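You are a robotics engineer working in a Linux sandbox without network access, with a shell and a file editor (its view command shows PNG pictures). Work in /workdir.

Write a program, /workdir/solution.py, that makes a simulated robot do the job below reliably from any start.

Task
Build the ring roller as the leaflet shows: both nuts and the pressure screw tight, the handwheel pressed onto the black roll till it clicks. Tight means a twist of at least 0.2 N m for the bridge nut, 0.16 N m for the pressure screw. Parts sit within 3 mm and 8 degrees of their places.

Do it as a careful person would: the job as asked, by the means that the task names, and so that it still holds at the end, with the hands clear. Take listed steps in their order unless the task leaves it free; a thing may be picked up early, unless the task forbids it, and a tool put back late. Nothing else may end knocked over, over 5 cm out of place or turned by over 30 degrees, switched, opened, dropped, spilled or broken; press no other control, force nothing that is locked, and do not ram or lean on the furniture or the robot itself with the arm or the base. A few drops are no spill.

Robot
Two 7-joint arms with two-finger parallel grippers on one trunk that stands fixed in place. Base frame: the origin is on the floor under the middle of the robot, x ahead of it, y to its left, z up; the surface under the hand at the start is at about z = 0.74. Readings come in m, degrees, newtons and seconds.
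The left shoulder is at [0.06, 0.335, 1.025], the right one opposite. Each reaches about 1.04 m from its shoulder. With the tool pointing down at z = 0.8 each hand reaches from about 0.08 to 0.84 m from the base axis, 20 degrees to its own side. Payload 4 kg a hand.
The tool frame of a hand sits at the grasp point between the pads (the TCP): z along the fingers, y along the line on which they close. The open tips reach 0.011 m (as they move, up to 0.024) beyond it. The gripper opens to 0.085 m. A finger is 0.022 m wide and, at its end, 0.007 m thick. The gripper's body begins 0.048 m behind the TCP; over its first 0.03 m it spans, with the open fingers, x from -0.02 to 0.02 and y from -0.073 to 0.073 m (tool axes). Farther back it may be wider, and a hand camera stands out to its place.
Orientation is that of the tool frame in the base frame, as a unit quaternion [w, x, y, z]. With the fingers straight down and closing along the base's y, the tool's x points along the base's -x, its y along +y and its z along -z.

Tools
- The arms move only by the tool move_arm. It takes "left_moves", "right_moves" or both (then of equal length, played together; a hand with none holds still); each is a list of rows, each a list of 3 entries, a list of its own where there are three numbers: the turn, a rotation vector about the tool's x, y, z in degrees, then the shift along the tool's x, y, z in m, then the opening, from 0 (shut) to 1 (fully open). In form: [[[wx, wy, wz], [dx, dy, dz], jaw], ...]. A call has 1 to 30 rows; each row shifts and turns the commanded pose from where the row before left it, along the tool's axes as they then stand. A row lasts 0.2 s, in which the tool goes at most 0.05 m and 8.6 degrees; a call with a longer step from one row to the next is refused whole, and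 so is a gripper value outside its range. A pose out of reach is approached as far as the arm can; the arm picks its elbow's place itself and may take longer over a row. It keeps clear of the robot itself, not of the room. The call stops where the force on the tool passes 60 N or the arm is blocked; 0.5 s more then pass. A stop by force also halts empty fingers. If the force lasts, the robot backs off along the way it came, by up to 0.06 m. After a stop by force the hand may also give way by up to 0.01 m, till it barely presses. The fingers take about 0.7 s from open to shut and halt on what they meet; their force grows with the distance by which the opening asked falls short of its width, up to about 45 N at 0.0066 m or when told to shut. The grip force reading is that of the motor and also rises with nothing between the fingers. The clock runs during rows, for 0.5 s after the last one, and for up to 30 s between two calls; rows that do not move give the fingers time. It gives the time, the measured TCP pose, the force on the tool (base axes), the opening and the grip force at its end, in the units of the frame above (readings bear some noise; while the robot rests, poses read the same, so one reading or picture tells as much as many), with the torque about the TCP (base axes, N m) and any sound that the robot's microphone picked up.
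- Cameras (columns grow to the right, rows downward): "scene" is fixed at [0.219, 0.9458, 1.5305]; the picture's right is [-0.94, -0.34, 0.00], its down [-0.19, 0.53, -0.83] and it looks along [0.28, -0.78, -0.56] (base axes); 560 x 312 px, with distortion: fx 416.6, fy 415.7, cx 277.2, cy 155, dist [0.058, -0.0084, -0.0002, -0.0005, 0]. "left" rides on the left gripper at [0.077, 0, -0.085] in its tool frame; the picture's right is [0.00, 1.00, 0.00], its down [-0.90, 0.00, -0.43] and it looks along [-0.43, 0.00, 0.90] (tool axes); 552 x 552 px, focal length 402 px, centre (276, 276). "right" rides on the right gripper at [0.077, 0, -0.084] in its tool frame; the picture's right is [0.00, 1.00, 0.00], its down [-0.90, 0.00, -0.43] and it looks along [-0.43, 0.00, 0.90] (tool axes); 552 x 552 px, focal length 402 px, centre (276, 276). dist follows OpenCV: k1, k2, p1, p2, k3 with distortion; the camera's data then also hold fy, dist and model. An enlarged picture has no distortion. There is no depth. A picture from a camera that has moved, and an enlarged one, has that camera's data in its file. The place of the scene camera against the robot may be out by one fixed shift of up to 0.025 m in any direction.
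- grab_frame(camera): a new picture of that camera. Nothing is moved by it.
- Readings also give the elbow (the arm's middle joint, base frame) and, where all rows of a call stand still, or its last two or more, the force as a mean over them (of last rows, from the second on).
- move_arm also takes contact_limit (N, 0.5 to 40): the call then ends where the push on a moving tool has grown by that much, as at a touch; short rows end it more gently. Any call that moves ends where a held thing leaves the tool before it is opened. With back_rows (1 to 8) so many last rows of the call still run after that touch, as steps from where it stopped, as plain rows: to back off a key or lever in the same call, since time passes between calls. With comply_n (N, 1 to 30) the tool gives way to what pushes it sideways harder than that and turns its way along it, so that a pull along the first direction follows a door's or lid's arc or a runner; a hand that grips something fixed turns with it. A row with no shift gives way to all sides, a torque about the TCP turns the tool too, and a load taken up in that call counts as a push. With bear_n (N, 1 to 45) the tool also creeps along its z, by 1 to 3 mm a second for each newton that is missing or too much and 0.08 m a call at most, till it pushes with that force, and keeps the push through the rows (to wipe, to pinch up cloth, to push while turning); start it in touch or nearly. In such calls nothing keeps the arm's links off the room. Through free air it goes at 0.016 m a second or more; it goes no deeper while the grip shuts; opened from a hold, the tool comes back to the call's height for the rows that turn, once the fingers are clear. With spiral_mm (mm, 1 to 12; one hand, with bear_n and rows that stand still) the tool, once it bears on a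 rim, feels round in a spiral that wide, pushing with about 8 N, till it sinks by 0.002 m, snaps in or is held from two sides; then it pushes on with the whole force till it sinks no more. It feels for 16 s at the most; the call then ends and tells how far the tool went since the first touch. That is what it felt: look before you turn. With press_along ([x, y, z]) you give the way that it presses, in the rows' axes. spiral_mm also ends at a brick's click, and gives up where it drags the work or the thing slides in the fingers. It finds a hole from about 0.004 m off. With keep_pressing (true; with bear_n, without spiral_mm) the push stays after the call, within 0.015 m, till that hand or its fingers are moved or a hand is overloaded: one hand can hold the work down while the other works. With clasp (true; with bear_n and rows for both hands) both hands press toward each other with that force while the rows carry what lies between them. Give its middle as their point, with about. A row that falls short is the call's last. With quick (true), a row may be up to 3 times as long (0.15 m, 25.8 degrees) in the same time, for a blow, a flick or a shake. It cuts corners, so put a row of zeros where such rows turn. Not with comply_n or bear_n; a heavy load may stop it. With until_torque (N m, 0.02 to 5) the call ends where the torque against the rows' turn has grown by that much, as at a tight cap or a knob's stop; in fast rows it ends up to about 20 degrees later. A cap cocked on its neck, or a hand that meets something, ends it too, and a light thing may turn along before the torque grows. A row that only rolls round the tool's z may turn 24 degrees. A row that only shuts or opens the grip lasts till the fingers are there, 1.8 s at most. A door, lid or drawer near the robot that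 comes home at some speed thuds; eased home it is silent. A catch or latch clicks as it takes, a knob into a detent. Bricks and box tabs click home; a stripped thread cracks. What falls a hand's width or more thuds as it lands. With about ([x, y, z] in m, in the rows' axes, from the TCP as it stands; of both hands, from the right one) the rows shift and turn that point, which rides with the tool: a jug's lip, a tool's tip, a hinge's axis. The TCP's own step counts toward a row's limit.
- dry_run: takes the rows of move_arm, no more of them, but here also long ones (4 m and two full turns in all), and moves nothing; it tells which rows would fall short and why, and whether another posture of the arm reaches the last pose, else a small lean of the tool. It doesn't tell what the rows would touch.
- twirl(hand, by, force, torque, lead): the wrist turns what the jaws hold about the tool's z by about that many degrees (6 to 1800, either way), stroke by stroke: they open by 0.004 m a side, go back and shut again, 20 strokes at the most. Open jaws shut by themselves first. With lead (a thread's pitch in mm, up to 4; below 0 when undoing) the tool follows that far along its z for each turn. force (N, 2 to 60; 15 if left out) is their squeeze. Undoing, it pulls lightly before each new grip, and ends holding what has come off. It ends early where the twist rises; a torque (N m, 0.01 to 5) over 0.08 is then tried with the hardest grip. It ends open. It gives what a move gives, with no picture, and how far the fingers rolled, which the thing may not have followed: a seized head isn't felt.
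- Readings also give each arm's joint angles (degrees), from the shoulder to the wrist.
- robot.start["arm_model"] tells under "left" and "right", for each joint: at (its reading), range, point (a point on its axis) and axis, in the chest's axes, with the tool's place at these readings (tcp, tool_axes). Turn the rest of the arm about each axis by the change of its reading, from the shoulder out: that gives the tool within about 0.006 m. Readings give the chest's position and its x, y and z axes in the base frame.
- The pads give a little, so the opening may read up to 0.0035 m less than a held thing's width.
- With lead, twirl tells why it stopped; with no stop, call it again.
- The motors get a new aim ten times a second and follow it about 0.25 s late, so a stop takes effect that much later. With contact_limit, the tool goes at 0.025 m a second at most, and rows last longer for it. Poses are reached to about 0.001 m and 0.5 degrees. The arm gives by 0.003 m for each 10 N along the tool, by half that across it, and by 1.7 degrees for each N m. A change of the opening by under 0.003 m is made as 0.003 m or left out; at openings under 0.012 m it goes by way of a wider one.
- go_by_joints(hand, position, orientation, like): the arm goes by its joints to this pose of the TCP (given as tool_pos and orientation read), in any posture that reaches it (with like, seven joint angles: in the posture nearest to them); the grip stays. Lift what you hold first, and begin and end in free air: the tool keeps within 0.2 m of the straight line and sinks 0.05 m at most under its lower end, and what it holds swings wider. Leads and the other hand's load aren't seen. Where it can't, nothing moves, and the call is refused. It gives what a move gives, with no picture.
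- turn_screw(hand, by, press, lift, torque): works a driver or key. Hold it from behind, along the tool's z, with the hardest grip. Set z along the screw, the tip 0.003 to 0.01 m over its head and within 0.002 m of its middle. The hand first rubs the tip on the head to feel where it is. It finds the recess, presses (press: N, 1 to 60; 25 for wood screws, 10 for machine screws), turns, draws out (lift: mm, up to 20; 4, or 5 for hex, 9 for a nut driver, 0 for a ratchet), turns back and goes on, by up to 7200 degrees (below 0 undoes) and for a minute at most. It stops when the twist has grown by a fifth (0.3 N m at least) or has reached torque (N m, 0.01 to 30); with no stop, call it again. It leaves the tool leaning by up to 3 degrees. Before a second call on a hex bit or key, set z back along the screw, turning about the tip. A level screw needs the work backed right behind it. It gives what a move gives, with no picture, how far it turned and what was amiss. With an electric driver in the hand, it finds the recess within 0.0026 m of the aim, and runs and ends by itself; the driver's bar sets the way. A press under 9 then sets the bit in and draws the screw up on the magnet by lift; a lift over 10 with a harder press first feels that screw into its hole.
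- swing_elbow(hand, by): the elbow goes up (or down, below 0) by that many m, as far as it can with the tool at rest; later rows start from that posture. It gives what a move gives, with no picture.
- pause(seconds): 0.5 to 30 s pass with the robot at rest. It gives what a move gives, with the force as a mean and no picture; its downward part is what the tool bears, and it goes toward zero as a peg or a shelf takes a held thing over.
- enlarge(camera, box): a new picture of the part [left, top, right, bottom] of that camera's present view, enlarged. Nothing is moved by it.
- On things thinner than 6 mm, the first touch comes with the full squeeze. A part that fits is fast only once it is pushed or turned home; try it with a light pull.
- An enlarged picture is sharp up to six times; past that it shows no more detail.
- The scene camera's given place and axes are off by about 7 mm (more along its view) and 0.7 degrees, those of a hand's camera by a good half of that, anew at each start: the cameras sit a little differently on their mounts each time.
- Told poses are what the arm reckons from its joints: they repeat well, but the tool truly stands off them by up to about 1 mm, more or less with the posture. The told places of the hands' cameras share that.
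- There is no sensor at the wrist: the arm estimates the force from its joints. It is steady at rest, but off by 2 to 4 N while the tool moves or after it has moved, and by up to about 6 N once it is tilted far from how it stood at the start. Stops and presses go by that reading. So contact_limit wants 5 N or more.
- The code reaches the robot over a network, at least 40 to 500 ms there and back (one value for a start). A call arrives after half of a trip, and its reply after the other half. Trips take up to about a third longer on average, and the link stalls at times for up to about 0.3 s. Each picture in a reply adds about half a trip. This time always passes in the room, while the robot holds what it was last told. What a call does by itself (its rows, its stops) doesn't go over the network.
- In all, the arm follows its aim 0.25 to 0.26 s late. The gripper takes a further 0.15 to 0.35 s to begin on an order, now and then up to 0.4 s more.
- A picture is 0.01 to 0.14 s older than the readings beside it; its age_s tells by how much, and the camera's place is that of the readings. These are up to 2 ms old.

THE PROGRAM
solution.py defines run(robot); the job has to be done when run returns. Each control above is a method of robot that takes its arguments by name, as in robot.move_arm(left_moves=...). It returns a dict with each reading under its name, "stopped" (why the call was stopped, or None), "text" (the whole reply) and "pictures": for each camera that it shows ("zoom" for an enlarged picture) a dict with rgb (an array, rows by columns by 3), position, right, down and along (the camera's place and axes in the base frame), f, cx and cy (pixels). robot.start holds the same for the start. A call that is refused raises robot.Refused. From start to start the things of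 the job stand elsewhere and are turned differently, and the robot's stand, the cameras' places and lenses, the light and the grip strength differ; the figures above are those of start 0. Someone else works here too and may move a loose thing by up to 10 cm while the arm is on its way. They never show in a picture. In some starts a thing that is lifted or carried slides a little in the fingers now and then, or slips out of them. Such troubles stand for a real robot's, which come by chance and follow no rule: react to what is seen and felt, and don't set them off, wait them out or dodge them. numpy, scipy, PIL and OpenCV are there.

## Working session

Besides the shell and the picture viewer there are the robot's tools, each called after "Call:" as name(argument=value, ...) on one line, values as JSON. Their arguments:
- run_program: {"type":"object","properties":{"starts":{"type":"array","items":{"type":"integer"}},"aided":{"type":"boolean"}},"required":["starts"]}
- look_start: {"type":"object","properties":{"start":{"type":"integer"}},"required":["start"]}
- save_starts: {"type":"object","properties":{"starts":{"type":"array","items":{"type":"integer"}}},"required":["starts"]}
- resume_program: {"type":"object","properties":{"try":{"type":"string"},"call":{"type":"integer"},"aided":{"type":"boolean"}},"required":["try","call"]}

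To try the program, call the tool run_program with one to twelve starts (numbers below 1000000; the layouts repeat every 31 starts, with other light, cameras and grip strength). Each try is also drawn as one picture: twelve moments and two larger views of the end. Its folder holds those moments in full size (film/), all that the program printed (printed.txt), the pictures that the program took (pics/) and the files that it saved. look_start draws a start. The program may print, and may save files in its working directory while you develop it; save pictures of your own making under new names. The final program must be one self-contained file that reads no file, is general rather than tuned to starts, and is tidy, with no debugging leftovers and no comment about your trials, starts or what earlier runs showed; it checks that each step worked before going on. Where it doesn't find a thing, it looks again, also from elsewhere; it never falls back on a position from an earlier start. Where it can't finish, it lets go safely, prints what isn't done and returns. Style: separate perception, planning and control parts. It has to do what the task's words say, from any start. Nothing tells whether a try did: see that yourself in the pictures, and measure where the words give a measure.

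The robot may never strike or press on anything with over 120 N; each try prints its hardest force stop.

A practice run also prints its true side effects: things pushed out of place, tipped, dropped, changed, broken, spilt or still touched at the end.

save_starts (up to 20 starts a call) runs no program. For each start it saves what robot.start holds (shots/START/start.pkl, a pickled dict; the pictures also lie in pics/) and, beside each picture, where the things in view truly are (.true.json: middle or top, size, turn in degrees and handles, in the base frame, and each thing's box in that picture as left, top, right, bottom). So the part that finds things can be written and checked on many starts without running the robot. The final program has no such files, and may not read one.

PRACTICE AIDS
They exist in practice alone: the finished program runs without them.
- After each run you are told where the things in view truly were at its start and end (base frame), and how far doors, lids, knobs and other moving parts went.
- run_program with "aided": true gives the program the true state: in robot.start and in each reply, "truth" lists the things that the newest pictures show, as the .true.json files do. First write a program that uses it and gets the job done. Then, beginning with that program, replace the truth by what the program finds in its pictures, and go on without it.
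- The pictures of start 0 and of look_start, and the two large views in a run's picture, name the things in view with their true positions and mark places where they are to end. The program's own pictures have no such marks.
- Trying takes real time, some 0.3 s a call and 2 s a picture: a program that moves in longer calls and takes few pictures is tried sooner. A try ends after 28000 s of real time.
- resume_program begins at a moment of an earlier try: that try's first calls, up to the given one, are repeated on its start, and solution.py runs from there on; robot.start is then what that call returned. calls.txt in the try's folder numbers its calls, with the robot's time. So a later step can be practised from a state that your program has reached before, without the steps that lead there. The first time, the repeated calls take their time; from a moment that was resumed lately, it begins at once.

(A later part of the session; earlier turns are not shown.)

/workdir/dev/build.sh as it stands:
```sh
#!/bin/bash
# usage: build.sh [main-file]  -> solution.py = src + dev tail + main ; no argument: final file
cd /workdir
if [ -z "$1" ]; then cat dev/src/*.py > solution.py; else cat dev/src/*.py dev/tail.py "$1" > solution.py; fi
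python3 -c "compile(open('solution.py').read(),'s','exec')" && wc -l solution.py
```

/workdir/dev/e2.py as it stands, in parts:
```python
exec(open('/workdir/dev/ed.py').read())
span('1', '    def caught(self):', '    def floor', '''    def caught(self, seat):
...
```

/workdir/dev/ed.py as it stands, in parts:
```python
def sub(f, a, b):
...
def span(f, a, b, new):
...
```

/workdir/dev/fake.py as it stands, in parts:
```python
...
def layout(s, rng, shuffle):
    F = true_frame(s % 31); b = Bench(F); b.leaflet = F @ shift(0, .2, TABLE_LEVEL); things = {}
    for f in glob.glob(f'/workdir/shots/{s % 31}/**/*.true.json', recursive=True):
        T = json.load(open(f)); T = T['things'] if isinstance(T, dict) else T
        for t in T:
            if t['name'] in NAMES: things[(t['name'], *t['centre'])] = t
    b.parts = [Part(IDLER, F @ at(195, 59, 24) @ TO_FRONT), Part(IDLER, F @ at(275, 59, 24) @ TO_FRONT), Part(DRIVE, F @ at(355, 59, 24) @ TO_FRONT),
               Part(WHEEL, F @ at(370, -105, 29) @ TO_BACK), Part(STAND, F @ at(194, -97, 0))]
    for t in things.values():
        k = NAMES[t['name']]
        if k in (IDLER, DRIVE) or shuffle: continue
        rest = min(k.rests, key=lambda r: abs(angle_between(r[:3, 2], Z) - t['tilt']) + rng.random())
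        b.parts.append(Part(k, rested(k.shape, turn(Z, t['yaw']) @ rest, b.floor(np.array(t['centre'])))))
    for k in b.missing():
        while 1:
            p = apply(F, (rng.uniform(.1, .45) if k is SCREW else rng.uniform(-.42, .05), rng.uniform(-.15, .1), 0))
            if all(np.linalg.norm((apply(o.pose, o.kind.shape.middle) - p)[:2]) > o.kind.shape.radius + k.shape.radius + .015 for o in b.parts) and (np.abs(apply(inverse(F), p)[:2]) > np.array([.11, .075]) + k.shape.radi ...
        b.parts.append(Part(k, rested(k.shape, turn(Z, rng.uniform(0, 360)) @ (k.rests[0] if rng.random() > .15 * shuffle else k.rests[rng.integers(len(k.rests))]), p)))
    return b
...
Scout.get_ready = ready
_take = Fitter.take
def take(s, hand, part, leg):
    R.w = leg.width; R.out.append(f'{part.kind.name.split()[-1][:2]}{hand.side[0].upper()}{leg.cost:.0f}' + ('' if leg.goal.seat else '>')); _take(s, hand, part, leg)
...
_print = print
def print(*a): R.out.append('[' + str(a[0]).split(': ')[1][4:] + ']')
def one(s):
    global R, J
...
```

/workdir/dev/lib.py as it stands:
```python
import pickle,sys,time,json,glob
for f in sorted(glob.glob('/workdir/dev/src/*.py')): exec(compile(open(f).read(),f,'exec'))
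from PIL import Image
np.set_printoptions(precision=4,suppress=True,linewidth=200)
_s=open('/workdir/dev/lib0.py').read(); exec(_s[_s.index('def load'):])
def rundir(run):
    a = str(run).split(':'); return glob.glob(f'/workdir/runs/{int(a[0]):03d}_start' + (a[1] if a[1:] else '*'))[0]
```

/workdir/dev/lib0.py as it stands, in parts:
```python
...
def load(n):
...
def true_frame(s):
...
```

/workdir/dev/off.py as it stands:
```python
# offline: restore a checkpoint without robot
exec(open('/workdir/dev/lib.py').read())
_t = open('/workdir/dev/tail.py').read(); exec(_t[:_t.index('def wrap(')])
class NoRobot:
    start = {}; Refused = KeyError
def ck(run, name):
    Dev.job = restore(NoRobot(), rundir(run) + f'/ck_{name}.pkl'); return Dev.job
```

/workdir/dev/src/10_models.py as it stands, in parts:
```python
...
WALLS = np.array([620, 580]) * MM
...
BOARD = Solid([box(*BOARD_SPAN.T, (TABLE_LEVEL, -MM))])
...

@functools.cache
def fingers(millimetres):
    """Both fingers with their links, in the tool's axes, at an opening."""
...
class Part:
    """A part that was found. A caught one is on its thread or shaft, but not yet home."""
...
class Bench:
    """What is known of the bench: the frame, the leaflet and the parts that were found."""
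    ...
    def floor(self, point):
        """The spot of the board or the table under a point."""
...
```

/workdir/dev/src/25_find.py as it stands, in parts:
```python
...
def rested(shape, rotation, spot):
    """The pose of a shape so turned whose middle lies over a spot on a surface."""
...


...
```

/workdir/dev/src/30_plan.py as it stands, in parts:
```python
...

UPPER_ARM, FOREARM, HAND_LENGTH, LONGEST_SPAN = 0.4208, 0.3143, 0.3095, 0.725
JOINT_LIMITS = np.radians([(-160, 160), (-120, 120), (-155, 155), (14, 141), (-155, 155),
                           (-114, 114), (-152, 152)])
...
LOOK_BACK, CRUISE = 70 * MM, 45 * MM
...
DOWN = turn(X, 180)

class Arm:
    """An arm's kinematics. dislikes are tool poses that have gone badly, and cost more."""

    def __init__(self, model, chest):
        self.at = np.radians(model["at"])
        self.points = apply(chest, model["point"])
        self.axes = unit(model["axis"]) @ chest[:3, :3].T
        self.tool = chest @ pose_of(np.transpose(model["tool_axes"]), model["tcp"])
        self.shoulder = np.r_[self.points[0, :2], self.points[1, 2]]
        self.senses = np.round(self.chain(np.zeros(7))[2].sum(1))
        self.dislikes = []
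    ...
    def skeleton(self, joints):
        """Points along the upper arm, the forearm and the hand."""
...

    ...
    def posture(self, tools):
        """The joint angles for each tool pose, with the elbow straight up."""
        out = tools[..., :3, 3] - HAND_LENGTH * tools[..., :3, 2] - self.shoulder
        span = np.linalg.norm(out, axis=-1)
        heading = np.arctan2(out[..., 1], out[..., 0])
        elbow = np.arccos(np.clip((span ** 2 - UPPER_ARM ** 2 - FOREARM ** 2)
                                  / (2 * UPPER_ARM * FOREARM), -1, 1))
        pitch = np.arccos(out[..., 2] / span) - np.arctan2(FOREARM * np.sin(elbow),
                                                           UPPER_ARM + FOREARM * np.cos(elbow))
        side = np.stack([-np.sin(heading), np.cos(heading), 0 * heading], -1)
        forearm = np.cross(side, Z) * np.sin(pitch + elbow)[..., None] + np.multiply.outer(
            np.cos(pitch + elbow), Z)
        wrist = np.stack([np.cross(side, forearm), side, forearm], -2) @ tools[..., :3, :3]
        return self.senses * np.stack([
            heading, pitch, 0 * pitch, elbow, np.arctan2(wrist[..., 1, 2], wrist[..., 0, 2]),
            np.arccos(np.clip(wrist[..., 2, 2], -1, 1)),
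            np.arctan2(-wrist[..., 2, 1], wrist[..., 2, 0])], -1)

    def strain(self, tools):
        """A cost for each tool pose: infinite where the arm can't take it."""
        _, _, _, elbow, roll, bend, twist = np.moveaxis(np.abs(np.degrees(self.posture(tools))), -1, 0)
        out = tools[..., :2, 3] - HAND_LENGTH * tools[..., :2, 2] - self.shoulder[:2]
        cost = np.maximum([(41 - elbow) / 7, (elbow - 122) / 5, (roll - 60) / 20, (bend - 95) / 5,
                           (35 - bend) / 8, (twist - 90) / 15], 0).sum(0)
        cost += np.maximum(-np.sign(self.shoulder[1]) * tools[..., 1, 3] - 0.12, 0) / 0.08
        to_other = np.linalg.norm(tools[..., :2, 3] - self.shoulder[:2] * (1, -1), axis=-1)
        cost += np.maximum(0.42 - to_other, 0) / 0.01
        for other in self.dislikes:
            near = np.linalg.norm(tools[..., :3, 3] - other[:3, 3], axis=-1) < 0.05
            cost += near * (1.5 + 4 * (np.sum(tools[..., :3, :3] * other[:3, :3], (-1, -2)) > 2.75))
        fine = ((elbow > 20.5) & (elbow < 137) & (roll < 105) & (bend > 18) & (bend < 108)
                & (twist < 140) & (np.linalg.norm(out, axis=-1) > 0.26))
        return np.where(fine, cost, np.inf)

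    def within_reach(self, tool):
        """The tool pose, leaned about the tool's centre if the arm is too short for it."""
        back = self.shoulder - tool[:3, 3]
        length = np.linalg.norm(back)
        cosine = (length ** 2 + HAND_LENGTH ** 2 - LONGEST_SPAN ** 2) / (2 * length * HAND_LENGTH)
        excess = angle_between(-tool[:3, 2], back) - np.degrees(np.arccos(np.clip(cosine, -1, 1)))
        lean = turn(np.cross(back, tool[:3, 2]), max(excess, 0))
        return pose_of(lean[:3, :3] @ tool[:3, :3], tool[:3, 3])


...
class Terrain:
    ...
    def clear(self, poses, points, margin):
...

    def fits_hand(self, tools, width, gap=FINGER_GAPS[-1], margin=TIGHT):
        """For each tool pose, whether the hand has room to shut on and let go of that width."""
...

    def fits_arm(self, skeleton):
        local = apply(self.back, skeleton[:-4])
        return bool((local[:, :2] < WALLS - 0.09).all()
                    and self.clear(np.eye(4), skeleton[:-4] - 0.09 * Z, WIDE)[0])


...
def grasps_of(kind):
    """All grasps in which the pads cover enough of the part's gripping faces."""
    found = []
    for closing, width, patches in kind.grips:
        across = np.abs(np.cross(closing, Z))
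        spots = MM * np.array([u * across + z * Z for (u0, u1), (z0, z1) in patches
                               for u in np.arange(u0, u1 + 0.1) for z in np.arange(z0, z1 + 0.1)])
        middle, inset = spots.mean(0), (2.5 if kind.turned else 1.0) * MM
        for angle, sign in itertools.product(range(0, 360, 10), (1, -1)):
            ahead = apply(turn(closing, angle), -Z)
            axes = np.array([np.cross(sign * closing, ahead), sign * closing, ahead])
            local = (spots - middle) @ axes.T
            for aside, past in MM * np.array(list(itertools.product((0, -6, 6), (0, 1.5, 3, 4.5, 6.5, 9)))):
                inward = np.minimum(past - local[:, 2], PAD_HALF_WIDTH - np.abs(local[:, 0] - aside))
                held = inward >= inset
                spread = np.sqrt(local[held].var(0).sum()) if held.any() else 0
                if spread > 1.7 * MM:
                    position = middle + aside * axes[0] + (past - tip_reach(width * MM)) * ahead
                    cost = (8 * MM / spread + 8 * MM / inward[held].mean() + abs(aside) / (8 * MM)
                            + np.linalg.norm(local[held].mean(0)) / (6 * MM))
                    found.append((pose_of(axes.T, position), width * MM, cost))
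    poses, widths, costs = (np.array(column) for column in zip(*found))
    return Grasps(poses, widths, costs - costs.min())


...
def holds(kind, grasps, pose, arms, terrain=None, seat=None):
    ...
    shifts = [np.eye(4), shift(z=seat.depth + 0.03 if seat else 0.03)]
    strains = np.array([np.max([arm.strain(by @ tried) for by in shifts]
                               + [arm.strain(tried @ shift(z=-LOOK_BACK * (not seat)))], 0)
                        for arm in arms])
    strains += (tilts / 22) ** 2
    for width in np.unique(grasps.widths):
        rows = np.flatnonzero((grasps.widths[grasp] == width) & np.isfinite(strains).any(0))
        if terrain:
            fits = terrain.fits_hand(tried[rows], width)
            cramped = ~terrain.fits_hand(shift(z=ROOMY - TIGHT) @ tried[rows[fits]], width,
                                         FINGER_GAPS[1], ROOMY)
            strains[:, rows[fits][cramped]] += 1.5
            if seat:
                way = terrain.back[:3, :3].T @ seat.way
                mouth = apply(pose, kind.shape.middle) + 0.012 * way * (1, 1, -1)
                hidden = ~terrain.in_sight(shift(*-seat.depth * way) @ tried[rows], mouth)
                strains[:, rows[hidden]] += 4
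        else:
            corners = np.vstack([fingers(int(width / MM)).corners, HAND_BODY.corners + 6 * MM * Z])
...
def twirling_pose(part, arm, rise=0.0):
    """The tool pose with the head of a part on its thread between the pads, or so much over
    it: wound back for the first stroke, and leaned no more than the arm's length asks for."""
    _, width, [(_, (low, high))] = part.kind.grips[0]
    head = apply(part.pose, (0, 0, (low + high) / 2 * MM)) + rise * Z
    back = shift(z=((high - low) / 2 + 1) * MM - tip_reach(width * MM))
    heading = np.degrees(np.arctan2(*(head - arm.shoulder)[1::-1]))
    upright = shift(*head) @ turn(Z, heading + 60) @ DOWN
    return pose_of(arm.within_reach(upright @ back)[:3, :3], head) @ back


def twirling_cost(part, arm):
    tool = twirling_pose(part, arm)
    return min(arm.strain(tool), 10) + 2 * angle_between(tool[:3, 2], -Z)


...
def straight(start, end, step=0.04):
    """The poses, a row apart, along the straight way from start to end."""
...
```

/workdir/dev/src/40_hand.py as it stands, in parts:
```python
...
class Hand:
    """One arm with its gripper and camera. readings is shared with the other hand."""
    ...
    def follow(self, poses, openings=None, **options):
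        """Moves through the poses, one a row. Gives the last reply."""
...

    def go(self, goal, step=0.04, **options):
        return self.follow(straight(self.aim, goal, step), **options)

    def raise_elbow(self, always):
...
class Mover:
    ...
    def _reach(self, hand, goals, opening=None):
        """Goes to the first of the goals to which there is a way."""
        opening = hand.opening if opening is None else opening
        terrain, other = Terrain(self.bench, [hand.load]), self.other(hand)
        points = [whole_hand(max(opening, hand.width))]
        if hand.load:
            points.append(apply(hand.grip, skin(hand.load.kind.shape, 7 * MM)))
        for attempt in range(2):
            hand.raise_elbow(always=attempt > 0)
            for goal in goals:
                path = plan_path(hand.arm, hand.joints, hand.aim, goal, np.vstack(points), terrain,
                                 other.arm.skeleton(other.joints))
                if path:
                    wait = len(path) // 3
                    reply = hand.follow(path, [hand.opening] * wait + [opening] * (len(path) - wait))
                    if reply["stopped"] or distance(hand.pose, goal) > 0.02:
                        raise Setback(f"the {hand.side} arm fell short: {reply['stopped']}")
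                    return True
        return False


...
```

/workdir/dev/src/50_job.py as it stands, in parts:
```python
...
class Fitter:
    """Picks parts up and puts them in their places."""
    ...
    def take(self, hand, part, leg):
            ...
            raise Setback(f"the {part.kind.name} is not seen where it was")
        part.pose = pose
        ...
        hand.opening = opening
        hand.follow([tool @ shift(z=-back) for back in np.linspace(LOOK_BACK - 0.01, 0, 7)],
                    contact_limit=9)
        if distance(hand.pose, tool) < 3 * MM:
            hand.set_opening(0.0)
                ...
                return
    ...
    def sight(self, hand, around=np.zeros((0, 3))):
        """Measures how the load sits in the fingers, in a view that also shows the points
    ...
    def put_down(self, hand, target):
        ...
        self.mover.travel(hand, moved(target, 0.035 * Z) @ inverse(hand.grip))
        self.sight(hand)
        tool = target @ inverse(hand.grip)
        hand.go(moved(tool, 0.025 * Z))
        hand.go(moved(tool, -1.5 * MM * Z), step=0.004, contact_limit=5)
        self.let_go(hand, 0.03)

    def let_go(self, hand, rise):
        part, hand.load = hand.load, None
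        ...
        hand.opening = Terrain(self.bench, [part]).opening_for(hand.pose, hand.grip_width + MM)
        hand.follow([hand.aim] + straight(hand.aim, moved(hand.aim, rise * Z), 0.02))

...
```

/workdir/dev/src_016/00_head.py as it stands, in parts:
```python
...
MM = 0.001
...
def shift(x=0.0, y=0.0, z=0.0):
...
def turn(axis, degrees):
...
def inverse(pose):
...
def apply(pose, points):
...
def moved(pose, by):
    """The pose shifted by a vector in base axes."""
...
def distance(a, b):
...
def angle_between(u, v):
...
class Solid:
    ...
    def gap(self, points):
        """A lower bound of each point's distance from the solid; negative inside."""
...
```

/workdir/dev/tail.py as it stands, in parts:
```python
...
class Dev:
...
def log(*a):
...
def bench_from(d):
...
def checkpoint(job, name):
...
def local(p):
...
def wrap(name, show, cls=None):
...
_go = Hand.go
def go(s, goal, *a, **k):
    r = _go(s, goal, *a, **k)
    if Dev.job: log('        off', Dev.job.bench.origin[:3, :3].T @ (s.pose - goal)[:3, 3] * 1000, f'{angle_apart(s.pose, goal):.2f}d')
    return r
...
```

```bash
cd /workdir && cat > dev/e3.py <<'E'
exec(open('/workdir/dev/ed.py').read())
sub('fake.py', """        rest = min(k.rests, key=lambda r: abs(angle_between(r[:3, 2], Z) - t['tilt']) + rng.random())
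        b.parts.append(Part(k, rested(k.shape, turn(Z, t['yaw']) @ rest, b.floor(np.array(t['centre'])))))
""", """        rest = min(k.rests, key=lambda r: abs(angle_between(r[:3, 2], Z) - t['tilt']) + 100 * abs(np.ptp(apply(r, k.shape.corners)[:, 2]) - np.ptp(t['foot_top_z'])))
        p = rested(k.shape, turn(Z, t['yaw']) @ rest, np.r_[t['centre'][:2], .74])
        if BOARD.gap(apply(inverse(F) @ p, k.shape.corners) * (1, 1, 0) - .005 * Z).min() < 0: p = moved(p, .01 * Z)
        b.parts.append(Part(k, p))
""")
E
python3 dev/e3.py; cat > dev/t19.py <<'E'
__name__ = 'x'; exec(open('/workdir/dev/fake.py').read())
_pp = plan_path; _arch = arch; _track = Arm.track; why = []
def arch(*a):
    r = _arch(*a)
    if r is None: why.append('arch')
    return r
def track(s, j, tools):
    r = _track(s, j, tools)
    if len(r) < len(tools): why.append(f'track {len(r)}/{len(tools)} {np.degrees(r[-1] if r else j).astype(int)}')
    elif len(tools) > 1: why.append('room')
    return r
Arm.track = track
def plan_path(arm, joints, start, end, *a):
    why.clear(); r = _pp(arm, joints, start, end, *a)
    if r is None: _print('   from', np.degrees(joints).astype(int), 'to', np.degrees(arm.posture(end)).astype(int), local(end), why[:3])
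    return r
for s in map(int, sys.argv[1:]): one(s)
E
python3 dev/t19.py 7 20 23 27 29 1 | cut -c1-330 | sed -E 's/^([0-9]+ OK).*/\1/; s/ +/ /g'
```

```text
 from [20 43 7 63 -5 73 63] to [-44 41 0 96 -47 42 90] [458.36 -67.86 88.36] z[-0.29 0.43 -0.85] x[-0.17 0.85 0.49] ['arch', 'arch', 'arch']
 from [20 43 7 63 -5 73 63] to [-44 41 0 96 -47 42 90] [458.36 -67.86 88.36] z[-0.29 0.43 -0.85] x[-0.17 0.85 0.49] ['arch', 'arch', 'arch']
 from [20 43 7 63 -5 73 63] to [-55 47 0 110 -86 48 -41] [461.79 -90.28 69.81] z[-0.33 0.7 -0.63] x[ 0.06 -0.65 -0.75] ['arch', 'arch', 'arch']
 from [20 43 7 63 -5 73 63] to [-55 47 0 110 -86 48 -41] [461.79 -90.28 69.81] z[-0.33 0.7 -0.63] x[ 0.06 -0.65 -0.75] ['arch', 'arch', 'arch']
 from [20 43 7 63 -5 73 63] to [-44 41 0 96 -47 42 90] [458.36 -67.86 88.36] z[-0.29 0.43 -0.85] x[-0.17 0.85 0.49] ['arch', 'arch', 'arch']
 from [20 43 7 63 -5 73 63] to [-44 41 0 96 -47 42 90] [458.36 -67.86 88.36] z[-0.29 0.43 -0.85] x[-0.17 0.85 0.49] ['arch', 'arch', 'arch']
7 OK
 from [-28 24 -8 97 4 57 56] to [-77 60 0 52 5 96 -31] [477.74 -10.47 90.23] z[-0.17 -0.48 -0.86] x[ 0.83 0.39 -0.39] ['arch', 'arch', 'arch']
 from [-28 24 -8 97 4 57 56] to [-77 60 0 52 5 96 -31] [477.74 -10.47 90.23] z[-0.17 -0.48 -0.86] x[ 0.83 0.39 -0.39] ['arch', 'arch', 'arch']
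20 OK
23 OK
 from [19 24 -6 97 3 57 57] to [-41 43 0 82 -11 67 113] [468.61 1.73 97.95] z[-0.29 -0.08 -0.95] x[-0.91 0.32 0.25] ['arch', 'arch', 'arch']
 from [19 24 -6 97 3 57 57] to [-41 43 0 82 -11 67 113] [468.61 1.73 97.95] z[-0.29 -0.08 -0.95] x[-0.91 0.32 0.25] ['arch', 'arch', 'arch']
 from [19 24 -6 97 3 57 57] to [-41 43 0 82 -11 67 113] [468.61 1.73 97.95] z[-0.29 -0.08 -0.95] x[-0.91 0.32 0.25] ['arch', 'arch', 'arch']
 from [19 24 -6 97 3 57 57] to [-41 43 0 82 -11 67 113] [468.61 1.73 97.95] z[-0.29 -0.08 -0.95] x[-0.91 0.32 0.25] ['arch', 'arch', 'arch']
 from [19 24 -6 97 3 57 57] to [-41 43 0 82 -11 67 113] [468.61 1.73 97.95] z[-0.29 -0.08 -0.95] x[-0.91 0.32 0.25] ['arch', 'arch', 'arch']
 from [19 24 -6 97 3 57 57] to [-41 43 0 82 -11 67 113] [468.61 1.73 97.95] z[-0.29 -0.08 -0.95] x[-0.91 0.32 0.25] ['arch', 'arch', 'arch']
27 OK
 from [ 17 45 -13 61 9 74 54] to [-39 47 0 87 -30 69 -38] [ 412.66 -170.46 86.64] z[-0.57 0.08 -0.82] x[ 0.81 -0.11 -0.57] ['arch', 'arch', 'arch']
 from [23 44 0 61 0 74 60] to [-39 47 0 87 -30 69 -38] [ 412.66 -170.46 86.64] z[-0.57 0.08 -0.82] x[ 0.81 -0.11 -0.57] ['arch', 'arch', 'arch']
29 OK
1 OK
```

```bash
cd /workdir && cat runs/01[456]_start*/log.txt | grep -oE "q \[[^]]*\]" | tr -d 'q[]' | awk '{print $4}' | sort -n | uniq -c | head -8 | tr '\n' ';'; cat > dev/e4.py <<'E'
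exec(open('/workdir/dev/ed.py').read())
sub('3', '''UPPER_ARM, FOREARM, HAND_LENGTH, LONGEST_SPAN = 0.4208, 0.3143, 0.3095, 0.725
''', '''UPPER_ARM, FOREARM, HAND_LENGTH = 0.4208, 0.3143, 0.3095
LONGEST_SPAN, GAIN_BY_LEANING = 0.729, 0.024
''')
sub('3', '(14, 141)', '(10, 141)')
sub('3', '''        out = tools[..., :2, 3] - HAND_LENGTH * tools[..., :2, 2] - self.shoulder[:2]
        cost = np.maximum([(41 - elbow) / 7, (elbow - 122) / 5, (roll - 60) / 20, (bend - 95) / 5,
                           (35 - bend) / 8, (twist - 90) / 15], 0).sum(0)
''', '''        out = wrists(tools) - self.shoulder
        lack = np.linalg.norm(out, axis=-1) - LONGEST_SPAN
        cost = np.maximum([lack / (1.5 * MM), (41 - elbow) / 7, (elbow - 122) / 5, (roll - 60) / 20,
                           (bend - 95) / 5, (35 - bend) / 8, (twist - 90) / 15], 0).sum(0)
''')
sub('3', '''((elbow > 20.5) & (elbow < 137) & (roll < 105) & (bend > 18) & (bend < 108)
                & (twist < 140) & (np.linalg.norm(out, axis=-1) > 0.26))''', '''((lack < GAIN_BY_LEANING) & (elbow < 137) & (roll < 105) & (bend > 18) & (bend < 108)
                & (twist < 140) & (np.linalg.norm(out[..., :2], axis=-1) > 0.26))''')
sub('3', 'out = tools[..., :3, 3] - HAND_LENGTH * tools[..., :3, 2] - self.shoulder', 'out = wrists(tools) - self.shoulder')
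sub('3', '''

class Arm:''', '''

def wrists(tools):
    return tools[..., :3, 3] - HAND_LENGTH * tools[..., :3, 2]


class Arm:''')
span('3', '    def within_reach', '@functools.cache\ndef skin', '''    def within_reach(self, tool, pivot=(0, 0, 0)):
        """The tool pose, leaned about a point in its axes if the arm is too short for it."""
        point = apply(tool, pivot)
        back, up = self.shoulder - point, wrists(tool) - point
        lengths = np.linalg.norm([back, up], axis=1)
        cosine = (np.sum(lengths ** 2) - LONGEST_SPAN ** 2) / (2 * lengths.prod())
        excess = angle_between(up, back) - np.degrees(np.arccos(np.clip(cosine, -1, 1)))
        return shift(*point) @ turn(np.cross(up, back), max(excess, 0)) @ shift(*-point) @ tool


''')
sub('3', '''    def fits_arm(self, skeleton):
        local = apply(self.back, skeleton[:-4])
        return bool((local[:, :2] < WALLS - 0.09).all()
''', '''    def off_walls(self, points, room):
        return (apply(self.back, points)[:, :2] < WALLS - room).all(1)

    def fits_arm(self, skeleton):
        return bool(self.off_walls(skeleton[:-4], 0.09).all()
''')
sub('3', '''            fits = terrain.fits_hand(tried[rows], width)
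''', '''            fits = terrain.fits_hand(tried[rows], width)
            fits &= terrain.off_walls(wrists(tried[rows] @ shift(z=-LOOK_BACK)), 0.1)
''')
sub('3', 'if spread > 1.7 * MM:', 'if spread > MM:')
sub('4', '''    def go(self, goal, step=0.04, **options):
        return self.follow(straight(self.aim, goal, step), **options)
''', '''    def go(self, *goals, step=0.04, **options):
        """Moves straight from goal to goal."""
        way = [self.aim] + [self.within_reach(goal) for goal in goals]
        return self.follow([pose for ends in zip(way, way[1:]) for pose in straight(*ends, step)], **options)

    def within_reach(self, tool):
        return self.arm.within_reach(tool, self.grip[:3, 3] if self.load else 0.02 * Z)
''')
sub('4', 'for goal in goals:\n                path', 'for goal in map(hand.within_reach, goals):\n                path')
sub('5', '''        hand.follow([tool @ shift(z=-back) for back in np.linspace(LOOK_BACK - 0.01, 0, 7)],
                    contact_limit=9)
''', '''        hand.go(tool @ shift(z=0.01 - LOOK_BACK), tool, step=0.01, contact_limit=9)
''')
sub('5', 'if distance(hand.pose, tool) < 3 * MM:', 'if distance(hand.pose, hand.within_reach(tool)) < 3 * MM:')
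sub('5', 'hand.follow([hand.aim] + straight(hand.aim, moved(hand.aim, rise * Z), 0.02))', 'hand.go(hand.aim, moved(hand.aim, rise * Z), step=0.02)')
span('3', '    upright = shift(*head)', 'def twirling_cost', '''    return arm.within_reach(shift(*head) @ turn(Z, heading + 60) @ DOWN @ back, -back[:3, 3])


''')
span('tail.py', 'def go(s, goal', '    if Dev.job: log', '''def go(s, *a, **k):
    goal = s.within_reach(a[-1]); r = _go(s, *a, **k)
''')
E
python3 dev/e4.py; (python3 dev/t18.py $(seq 0 2 30) > dev/f0.txt 2>&1 & python3 dev/t18.py $(seq 1 2 30) > dev/f1.txt 2>&1; wait); cat dev/f0.txt dev/f1.txt | cut -c1-220 | grep -E "FAIL|\[|BLOCK|^(6|24|18|17) |Error|File"
```

```text
      1 22;      1 23;      2 24;      1 26;      1 28;      2 29;      3 31;      1 32;6 OK 435s cpu 17 blR3 blR5 blL5 blL16> blR3 roR2 roR2 blL14 blL9 roR1 yoR0 plR3 nuL4 nuR42> nuL11 scR10 haR4
8 FAIL 322s cpu 14 blR2 blR3 blR2 blL3 roR1 roR1 blL5 blL8 roR0 yoR2 plL5 nuL0 nuL1 [ressure screw is in sight and in reach] [ressure screw is in sight and in reach] [ressure screw is in sight and in reach]
     pressure screw [ 372.52 -163.6    16.4 ] z[0.03 1.   0.  ] x[ 0.  0. -1.] [ 0.38 -0.5   0.77] [  4 136] [0 0] [410 406] [0 0]
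18 OK 403s cpu 12 blL7 blR6 blL5 blR9 roR7 roR4 blL18 blL23> blR3 roR5 yoR1 plR5 nuL2 nuL2 scR13 haR4
24 OK 475s cpu 19 blR16 blR4 blL8 blR15 roR3 roR3 blL24> blR6 blL40> blR27> blR3 roR2 yoR1 plR2 nuR2 nuL4 scR19> scL6 haR4
26 OK 389s cpu 12 blL3 blL5 blL4 blL11 roL6 roR2 blL3 blL6 roR5 yoL1 plL3 nuL0 nuL0 scL9 [left arm has no clear way] scR10 haR5
17 OK 427s cpu 15 blL5 blR6 blL4 blL5 roR4 roR2 blL6 blR32> blR3 roR3 yoR1 plL3 nuL2 nuL2 scR18> scL6 haR5
```

```bash
cd /workdir && ls runs/014_start8/*.pkl | grep ck; python3 - <<'E'
exec(open('/workdir/dev/off.py').read())
for s in (6, 8, 9, 14):
    d = pickle.load(open(glob.glob(f'runs/014_start{s}/ck*')[0], 'rb'))['bench']
    for k, p, _ in d['parts']:
        if 'pressure' in k: L = inverse(d['origin']) @ p; print(s, L[:3, 3] * 1000, L[:3, 2])
E
(timeout 500 python3 dev/t18.py $(seq 31 2 92) > dev/f0.txt 2>&1 & timeout 500 python3 dev/t18.py $(seq 32 2 92) > dev/f1.txt 2>&1; wait); cat dev/f0.txt dev/f1.txt | grep -c OK; cat dev/f0.txt dev/f1.txt | grep -E "FAIL|\[|BLOCK|Error|File" | sed -E 's/^([0-9]+ [A-Z]+) [^[]*( [^ ]+ \[)/\1\2/; s/ is in sight and in reach//g; s/ arm has no clear way//g; s/ +/ /g' | cut -c1-200
```

```text
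runs/014_start8/ck_survey.pkl
6 [ 255.2  -129.25   -0.24] [-0.17  0.95  0.26]
8 [ 371.8  -109.71   12.05] [-0.01 -1.    0.07]
9 [407.81 -66.45   2.69] [0.34 0.9  0.26]
14 [259.15 201.29  -7.46] [0.63 0.73 0.26]
60
57 OK scL7 [left] scR8 haR5
91 FAIL nuL1 [ressure screw] [ressure screw] [ressure screw]
 pressure screw [441.48 -49.52 57. ] z[ 0. -0. -1.] x[0.82 0.57 0. ] [ 0.61 -0.51 0.81] [ 0 104] [ 0 182] [374 410] [0 0]
52 OK scR18 [right] scR18> scL6 haR6
64 FAIL 399s cpu 13 blR2 blR3 blL5 blL2 roR1 roR1 blL3 blL41> blL41> blL41> blL41> blL41> blL41> blL41> blL41> blL41> blL41> blL41> blL41> blL41> blL41> blL41> blL41>
 front middle block [-142.93 -3.55 8. ] z[-0.71 -0.71 0. ] x[ 0.71 -0.71 0. ] [0.55 0.08 0.76] [110 424] [100 324] [266 322] [0 0]
```

```bash
cd /workdir && cat > dev/e5.py <<'E'
exec(open('/workdir/dev/ed.py').read())
sub('5', '''        self.sight(hand)
        tool = target @ inverse(hand.grip)
''', '''        self.sight(hand)
        part, tool = hand.load, target @ inverse(hand.grip)
''')
sub('5', '''        self.let_go(hand, 0.03)
''', '''        self.let_go(hand, 0.03)
        part.pose = target
''')
sub('fake.py', '''    F = true_frame(s % 31); b = Bench(F)''', '''    real = sorted(glob.glob(f'/workdir/runs/*_start{s}/ck_survey.pkl'))
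    if real: return bench_from(pickle.load(open(real[-1], 'rb'))['bench'])
    F = true_frame(s % 31); b = Bench(F)''')
sub('tail.py', '''_take = Fitter.take
''', '''wrap('look_for', lambda r, s, k: not os.path.exists('ck_survey.pkl') and checkpoint(s, 'survey'), Fitter)
_take = Fitter.take
''')
E
python3 dev/e5.py; python3 dev/t18.py 6 8 9 14 64 | cut -c1-200
cat > dev/main_x.py <<'E'

Dev.cap = 2200
_twirl = Hand.twirl
def twirl(hand, degrees, torque):
    tight = _twirl(hand, degrees, torque)
    if tight and Dev.number in (3, 14):
        for more in (0.5, 0.8):
            log('STRIPTEST', more, _twirl(hand, 30, more))
    return tight
Hand.twirl = twirl
E
cat > dev/rep.sh <<'E'
#!/bin/bash
# one-screen report of a run: rep.sh run
for d in $(ls -d /workdir/runs/$(printf %03d $1)_start* | sort -V); do
echo "== $(basename $d) $(grep -c LEG $d/log.txt) legs; $(grep END $d/log.txt)"
grep -E "PRINT|CRASH|Error|STRIPTEST|crack|thud|blocked|passed" $d/log.txt | sed -E -e "s/ p \[.* q \[[^]]*\]//" -e "s/; the commanded.*//" -e 's/ +/ /g' -e 's/PRINT //' | grep -v "roller is built" | cut -c1-150
done
E
chmod +x dev/rep.sh; dev/build.sh dev/main_x.py
```

```text
6 FAIL 298s cpu 13 blR3 blR5 blL5 blR16 roR2 roR2 blL16 blL9 roR1 yoR0 plR3 nuL4 [ridge nut is in sight and in reach] [ridge nut is in sight and in reach] [ridge nut is in sight and in reach]
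     front nut [-481.4  -116.43    9.67] z[ 0. -0. -1.] x[ 0.  1. -0.] [0.56 0.32 0.76] [52 18] [10  0] [274 372] [0 0]
8 OK 381s cpu 10 blR2 blR3 blR2 blL2 roR1 roR1 blL5 blL8 roR0 yoR2 plL7 nuL0 nuL1 scR18 haR6
9 OK 465s cpu 13 blR2 blR3 blR6 blR7 roR2 roR2 blL20> blR5 blL37> blL13 roR2 yoL14 plR1 nuR3 nuL5 scR18> scR6 haR4
14 OK 376s cpu 8 blL4 blL2 blL4 blL2 roL1 roL2 blL4 blL8 roL4 yoL0 plL4 nuL0 nuL1 scL31> scR9 haL2
64 OK 466s cpu 13 blR2 blR3 blL5 blL2 roR1 roR1 blL3 blL41> blR29> blR4 roR0 yoL0 plL1 nuL0 nuR42> nuR12 scR9 haR5
2229 solution.py
```

```bash
cd /workdir && ls dev dev/src && wc -l dev/src/*.py solution.py && cat dev/build.sh dev/main_x.py && cat dev/tail.py
```

```text
dev:
base0.py
build.sh
cal0_left.pkl
cal0_right.pkl
e1.py
e2.py
e3.py
e4.py
e5.py
ed.py
f0.txt
f1.txt
fake.py
fitshape.py
lay.py
lay2.py
lg.sh
lib.py
lib0.py
m.png
m1.png
m2.png
main_res.py
main_survey.py
main_x.py
mont.py
off.py
rep.sh
rng.sh
shapes0.py
src
src_016
t1.py
t10.py
t11.py
t12.py
t13.py
t14.py
t15.py
t16.py
t17.py
t18.py
t19.py
t2.py
t3.py
t4.py
t5.py
t6.py
t7.py
t8.py
t9.py
tail.py
views.py

dev/src:
00_head.py
10_models.py
20_see.py
25_find.py
30_plan.py
40_hand.py
50_job.py
   222 dev/src/00_head.py
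   249 dev/src/10_models.py
   174 dev/src/20_see.py
   337 dev/src/25_find.py
   525 dev/src/30_plan.py
   341 dev/src/40_hand.py
   262 dev/src/50_job.py
  2229 solution.py
  4339 total
#!/bin/bash
# usage: build.sh [main-file]  -> solution.py = src + dev tail + main ; no argument: final file
cd /workdir
if [ -z "$1" ]; then cat dev/src/*.py > solution.py; else cat dev/src/*.py dev/tail.py "$1" > solution.py; fi
python3 -c "compile(open('solution.py').read(),'s','exec')" && wc -l solution.py

Dev.cap = 2200
_twirl = Hand.twirl
def twirl(hand, degrees, torque):
    tight = _twirl(hand, degrees, torque)
    if tight and Dev.number in (3, 14):
        for more in (0.5, 0.8):
            log('STRIPTEST', more, _twirl(hand, 30, more))
    return tight
Hand.twirl = twirl


# ---------------------------------------------------------------- dev harness (not in the final file)
import pickle, time, traceback, os
np.set_printoptions(precision=2, suppress=True, linewidth=200)
KINDS = {k.name: k for k in LOOSE_KINDS + (FRAME,)}
SEATS = {s.name: s for s in LEAFLET_STEPS}
class Dev:
    calls = 0; t = 0; t0 = time.time(); n = 0; job = None; truth = None; logf = None; loud = False; cap = 1800
def log(*a):
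    if Dev.logf is None: Dev.logf = open('log.txt', 'a')
    print(f'[{Dev.calls} {Dev.t:.0f}s]', *a, file=Dev.logf, flush=True)
class Spy:
    def __init__(s, robot): s.r = robot; s.start = robot.start; s.Refused = robot.Refused
    def __getattr__(s, name):
        def f(**k):
            Dev.calls += 1
            if Dev.t > Dev.cap: raise RuntimeError('time cap')
            r = getattr(s.r, name)(**k)
            Dev.t = r.get('t', Dev.t)
            if r.get('truth'): Dev.truth = r['truth']
            if 'left_tool_pos' in r:
                h = k.get('hand') or ('left' if 'left_moves' in k else 'right')
                rows = k.get(h + '_moves', [])
                extra = {a: b for a, b in r.items() if not a.startswith(('left_', 'right_', 'chest')) and 'joints allow' not in a and a not in ('t', 'text', 'pictures', 'stopped', 'truth')}
                log('   ', name, h[0], len(rows), {a: b for a, b in k.items() if 'moves' not in a and a != 'hand'} or '', 'p', r[h + '_tool_pos'], 'F', r[h + '_contact_force'], 'T', r[h + '_wrist_torque'], 'w', r[h + '_width'], 'q', np.round(r[h + '_joint angles']).astype(int), r['stopped'] or '', extra or '')
            return r
        return f
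def bench_state(b):
    return dict(origin=b.origin, leaflet=b.leaflet, parts=[(p.kind.name, p.pose, p.seat and p.seat.name) for p in b.parts], caught=[p.caught for p in b.parts])
def bench_from(d):
    b = Bench(d['origin']); b.leaflet = d['leaflet']; b.parts = [Part(KINDS[k], p, s and SEATS[s]) for k, p, s in d['parts']]; return b
def checkpoint(job, name):
    hs = [dict(aim=h.aim, samples=h.samples, camera=h.camera, mount=h.mount, tint=h.tint, calibrated=h.calibrated, opening=h.opening, grip=h.grip, grip_width=h.grip_width,
               load=job.bench.parts.index(h.load) if h.load in job.bench.parts else None) for h in job.hands]
    pickle.dump(dict(start=Dev.start, bench=bench_state(job.bench), hands=hs, calls=Dev.calls, readings={k: v for k, v in job.hands[0].readings.items() if k != 'pictures'}), open(f'ck_{name.replace(" ", "_")}.pkl', 'wb'))
    log('CHECKPOINT', name, 'calls', Dev.calls, f'real {time.time() - Dev.t0:.0f}')
def restore(robot, path):
    d = pickle.load(open(path, 'rb')); Dev.start = d['start']; Dev.calls = d['calls']
    rd = dict(d['start']); hands = [Hand(robot, s, rd) for s in ('left', 'right')]
    rd.update(d['readings']); rd.update({k: v for k, v in robot.start.items() if k != 'pictures'})
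    b = bench_from(d['bench'])
    for h, s in zip(hands, d['hands']):
        h.aim = h.pose; h.__dict__.update(s); h.load = None if s['load'] is None else b.parts[s['load']]
    job = Fitter.__new__(Fitter); job.mover = Mover(hands, b); job.scout = Scout(job.mover); job.bench = b; job.hands = hands; job.unfound = 0
    return job
def local(p):
    L = inverse(Dev.job.bench.origin) @ p
    return f'{L[:3, 3] * 1000} z{L[:3, 2]} x{L[:3, 0]}'
def wrap(name, show, cls=None):
    old = getattr(cls, name) if cls else globals()[name]
    def f(*a, **k):
        t = time.time(); r = old(*a, **k)
        m = show(r, *a, **k)
        if m: log(name, m, f'({time.time() - t:.1f}s)')
        return r
    setattr(cls, name, f) if cls else globals().__setitem__(name, f)
def keep_view(v, hand, *a):
    Dev.n = Dev.calls; v.n = Dev.n
    ok, jpg = cv2.imencode('.png', v.rgb)
    pickle.dump(dict(png=jpg, f=v.f, centre=v.centre, told=v.told, camera=v.camera, tint=v.tint, tool=hand.pose, width=hand.width, side=hand.side,
                     bench=Dev.job and bench_state(Dev.job.bench), truth=Dev.truth, load=hand.load and (hand.load.kind.name, hand.grip)), open(f'v{Dev.n:04d}.pkl', 'wb'))
wrap('view', keep_view, Hand)
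def vs_truth(kind, pose):
    if not Dev.truth or kind is None: return ''
    T = [t for t in (Dev.truth['things'] if isinstance(Dev.truth, dict) else Dev.truth) if 'centre' in t]
    if not T: return ''
    c = apply(pose, kind.shape.middle); t = min(T, key=lambda t: np.linalg.norm(c - t['centre']))
    return f"| truth {t['name']} d{(c - t['centre']) * 1000} tilt {angle_between(pose[:3, 2], Z):.0f}/{t.get('tilt')}"
wrap('recognise', lambda r, v, *a: f'v{v.n} {r[0]:.2f} ' + (f'{r[1].name} {local(r[2])} {vs_truth(r[1], r[2])}' if r[1] else ''))
wrap('locate', lambda r, v, b, p: f'v{v.n} {r[0]:.2f} {p.kind.name} moved {(r[1] - p.pose)[:3, 3] * 1000} {angle_apart(r[1], p.pose):.1f}d {vs_truth(p.kind, r[1])}')
wrap('locate_in_hand', lambda r, v, p, T: f'v{v.n} {r[0]:.2f} tool-d {T[:3, :3].T @ (apply(r[1], p.kind.shape.middle) - apply(p.pose, p.kind.shape.middle)) * 1000} {np.degrees(T[:3, :3].T @ vector_of(r[1] @ inverse(p.pose)))}')
wrap('locate_host', lambda r, v, b, s: f'v{v.n} {edge_score(s.host.shape, r, [v], [(p.kind.shape, p.pose) for p in b.parts if p.kind is not s.host]):.2f} {s.host.name} d {(inverse(b.host(s)) @ r)[:3, 3] * 1000} {np.degrees(vector_of(inverse(b.host(s)) @ r))}')
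wrap('locate_seated', lambda r, v, b, p, *a: f'v{v.n} {p.kind.name} {r[0]:.2f} short {r[1] * 1000:.1f}')
wrap('sight_frame', lambda r, v, b: f'v{v.n} {r[1]:.2f} {(r[0] - b.origin)[:3, 3] * 1000}')
wrap('calibrate', lambda r, vs, p, l: f'{len(vs)} mount {np.degrees(vector_of(r[0]))} {r[0][:3, 3] * 1000} frame {r[1][:3, 3] * 1000} yaw {np.degrees(np.arctan2(r[1][1, 0], r[1][0, 0])):.2f}')
wrap('find_leaflet', lambda r, v, b: f'v{v.n} {r[1]:.2f} {local(r[0])}')
wrap('look_for', lambda r, s, k: not os.path.exists('ck_survey.pkl') and checkpoint(s, 'survey'), Fitter)
_take = Fitter.take
def take(s, hand, part, leg):
    log('LEG', part.kind.name, hand.side, f'cost {leg.cost:.1f} w {leg.width * 1000:.0f} from', local(part.pose), 'to', leg.goal.seat.name if leg.goal.seat else local(leg.goal.pose), f'tilts {angle_between(leg.tool[:3, 2], -Z):.0f} {angle_between(leg.end[:3, 2], -Z):.0f}')
    return _take(s, hand, part, leg)
Fitter.take = take
wrap('fill', lambda r, s, seat: (checkpoint(s, seat.name), f'{seat.name} {r}')[1], Fitter)
wrap('insert', lambda r, s, h, seat, t: f'short {(t @ inverse(h.grip) - h.pose)[:3, 3] @ s.way(seat) * 1000:.1f}', Fitter)
_go = Hand.go
def go(s, *a, **k):
    goal = s.within_reach(a[-1]); r = _go(s, *a, **k)
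    if Dev.job: log('        off', Dev.job.bench.origin[:3, :3].T @ (s.pose - goal)[:3, 3] * 1000, f'{angle_apart(s.pose, goal):.2f}d')
    return r
Hand.go = go
_init = Scout.__init__
def init(s, *a):
    _init(s, *a); Dev.job = s
Scout.__init__ = init
_print = print
def print(*a, **k):
    if 'file' not in k: log('PRINT', *a)
    if "file" in k or Dev.loud: _print(*a, **k)
_run = run
def run(robot):
    Dev.start = robot.start
    Dev.number = int(os.getcwd().split('start')[-1]) if os.getcwd().split('start')[-1].isdigit() else -1
    try:
        globals().get('before', lambda: 0)()
        _run(Spy(robot))
    except Exception:
        log('CRASH', traceback.format_exc()[-900:])
    log('END', f'real {time.time() - Dev.t0:.0f}')
```

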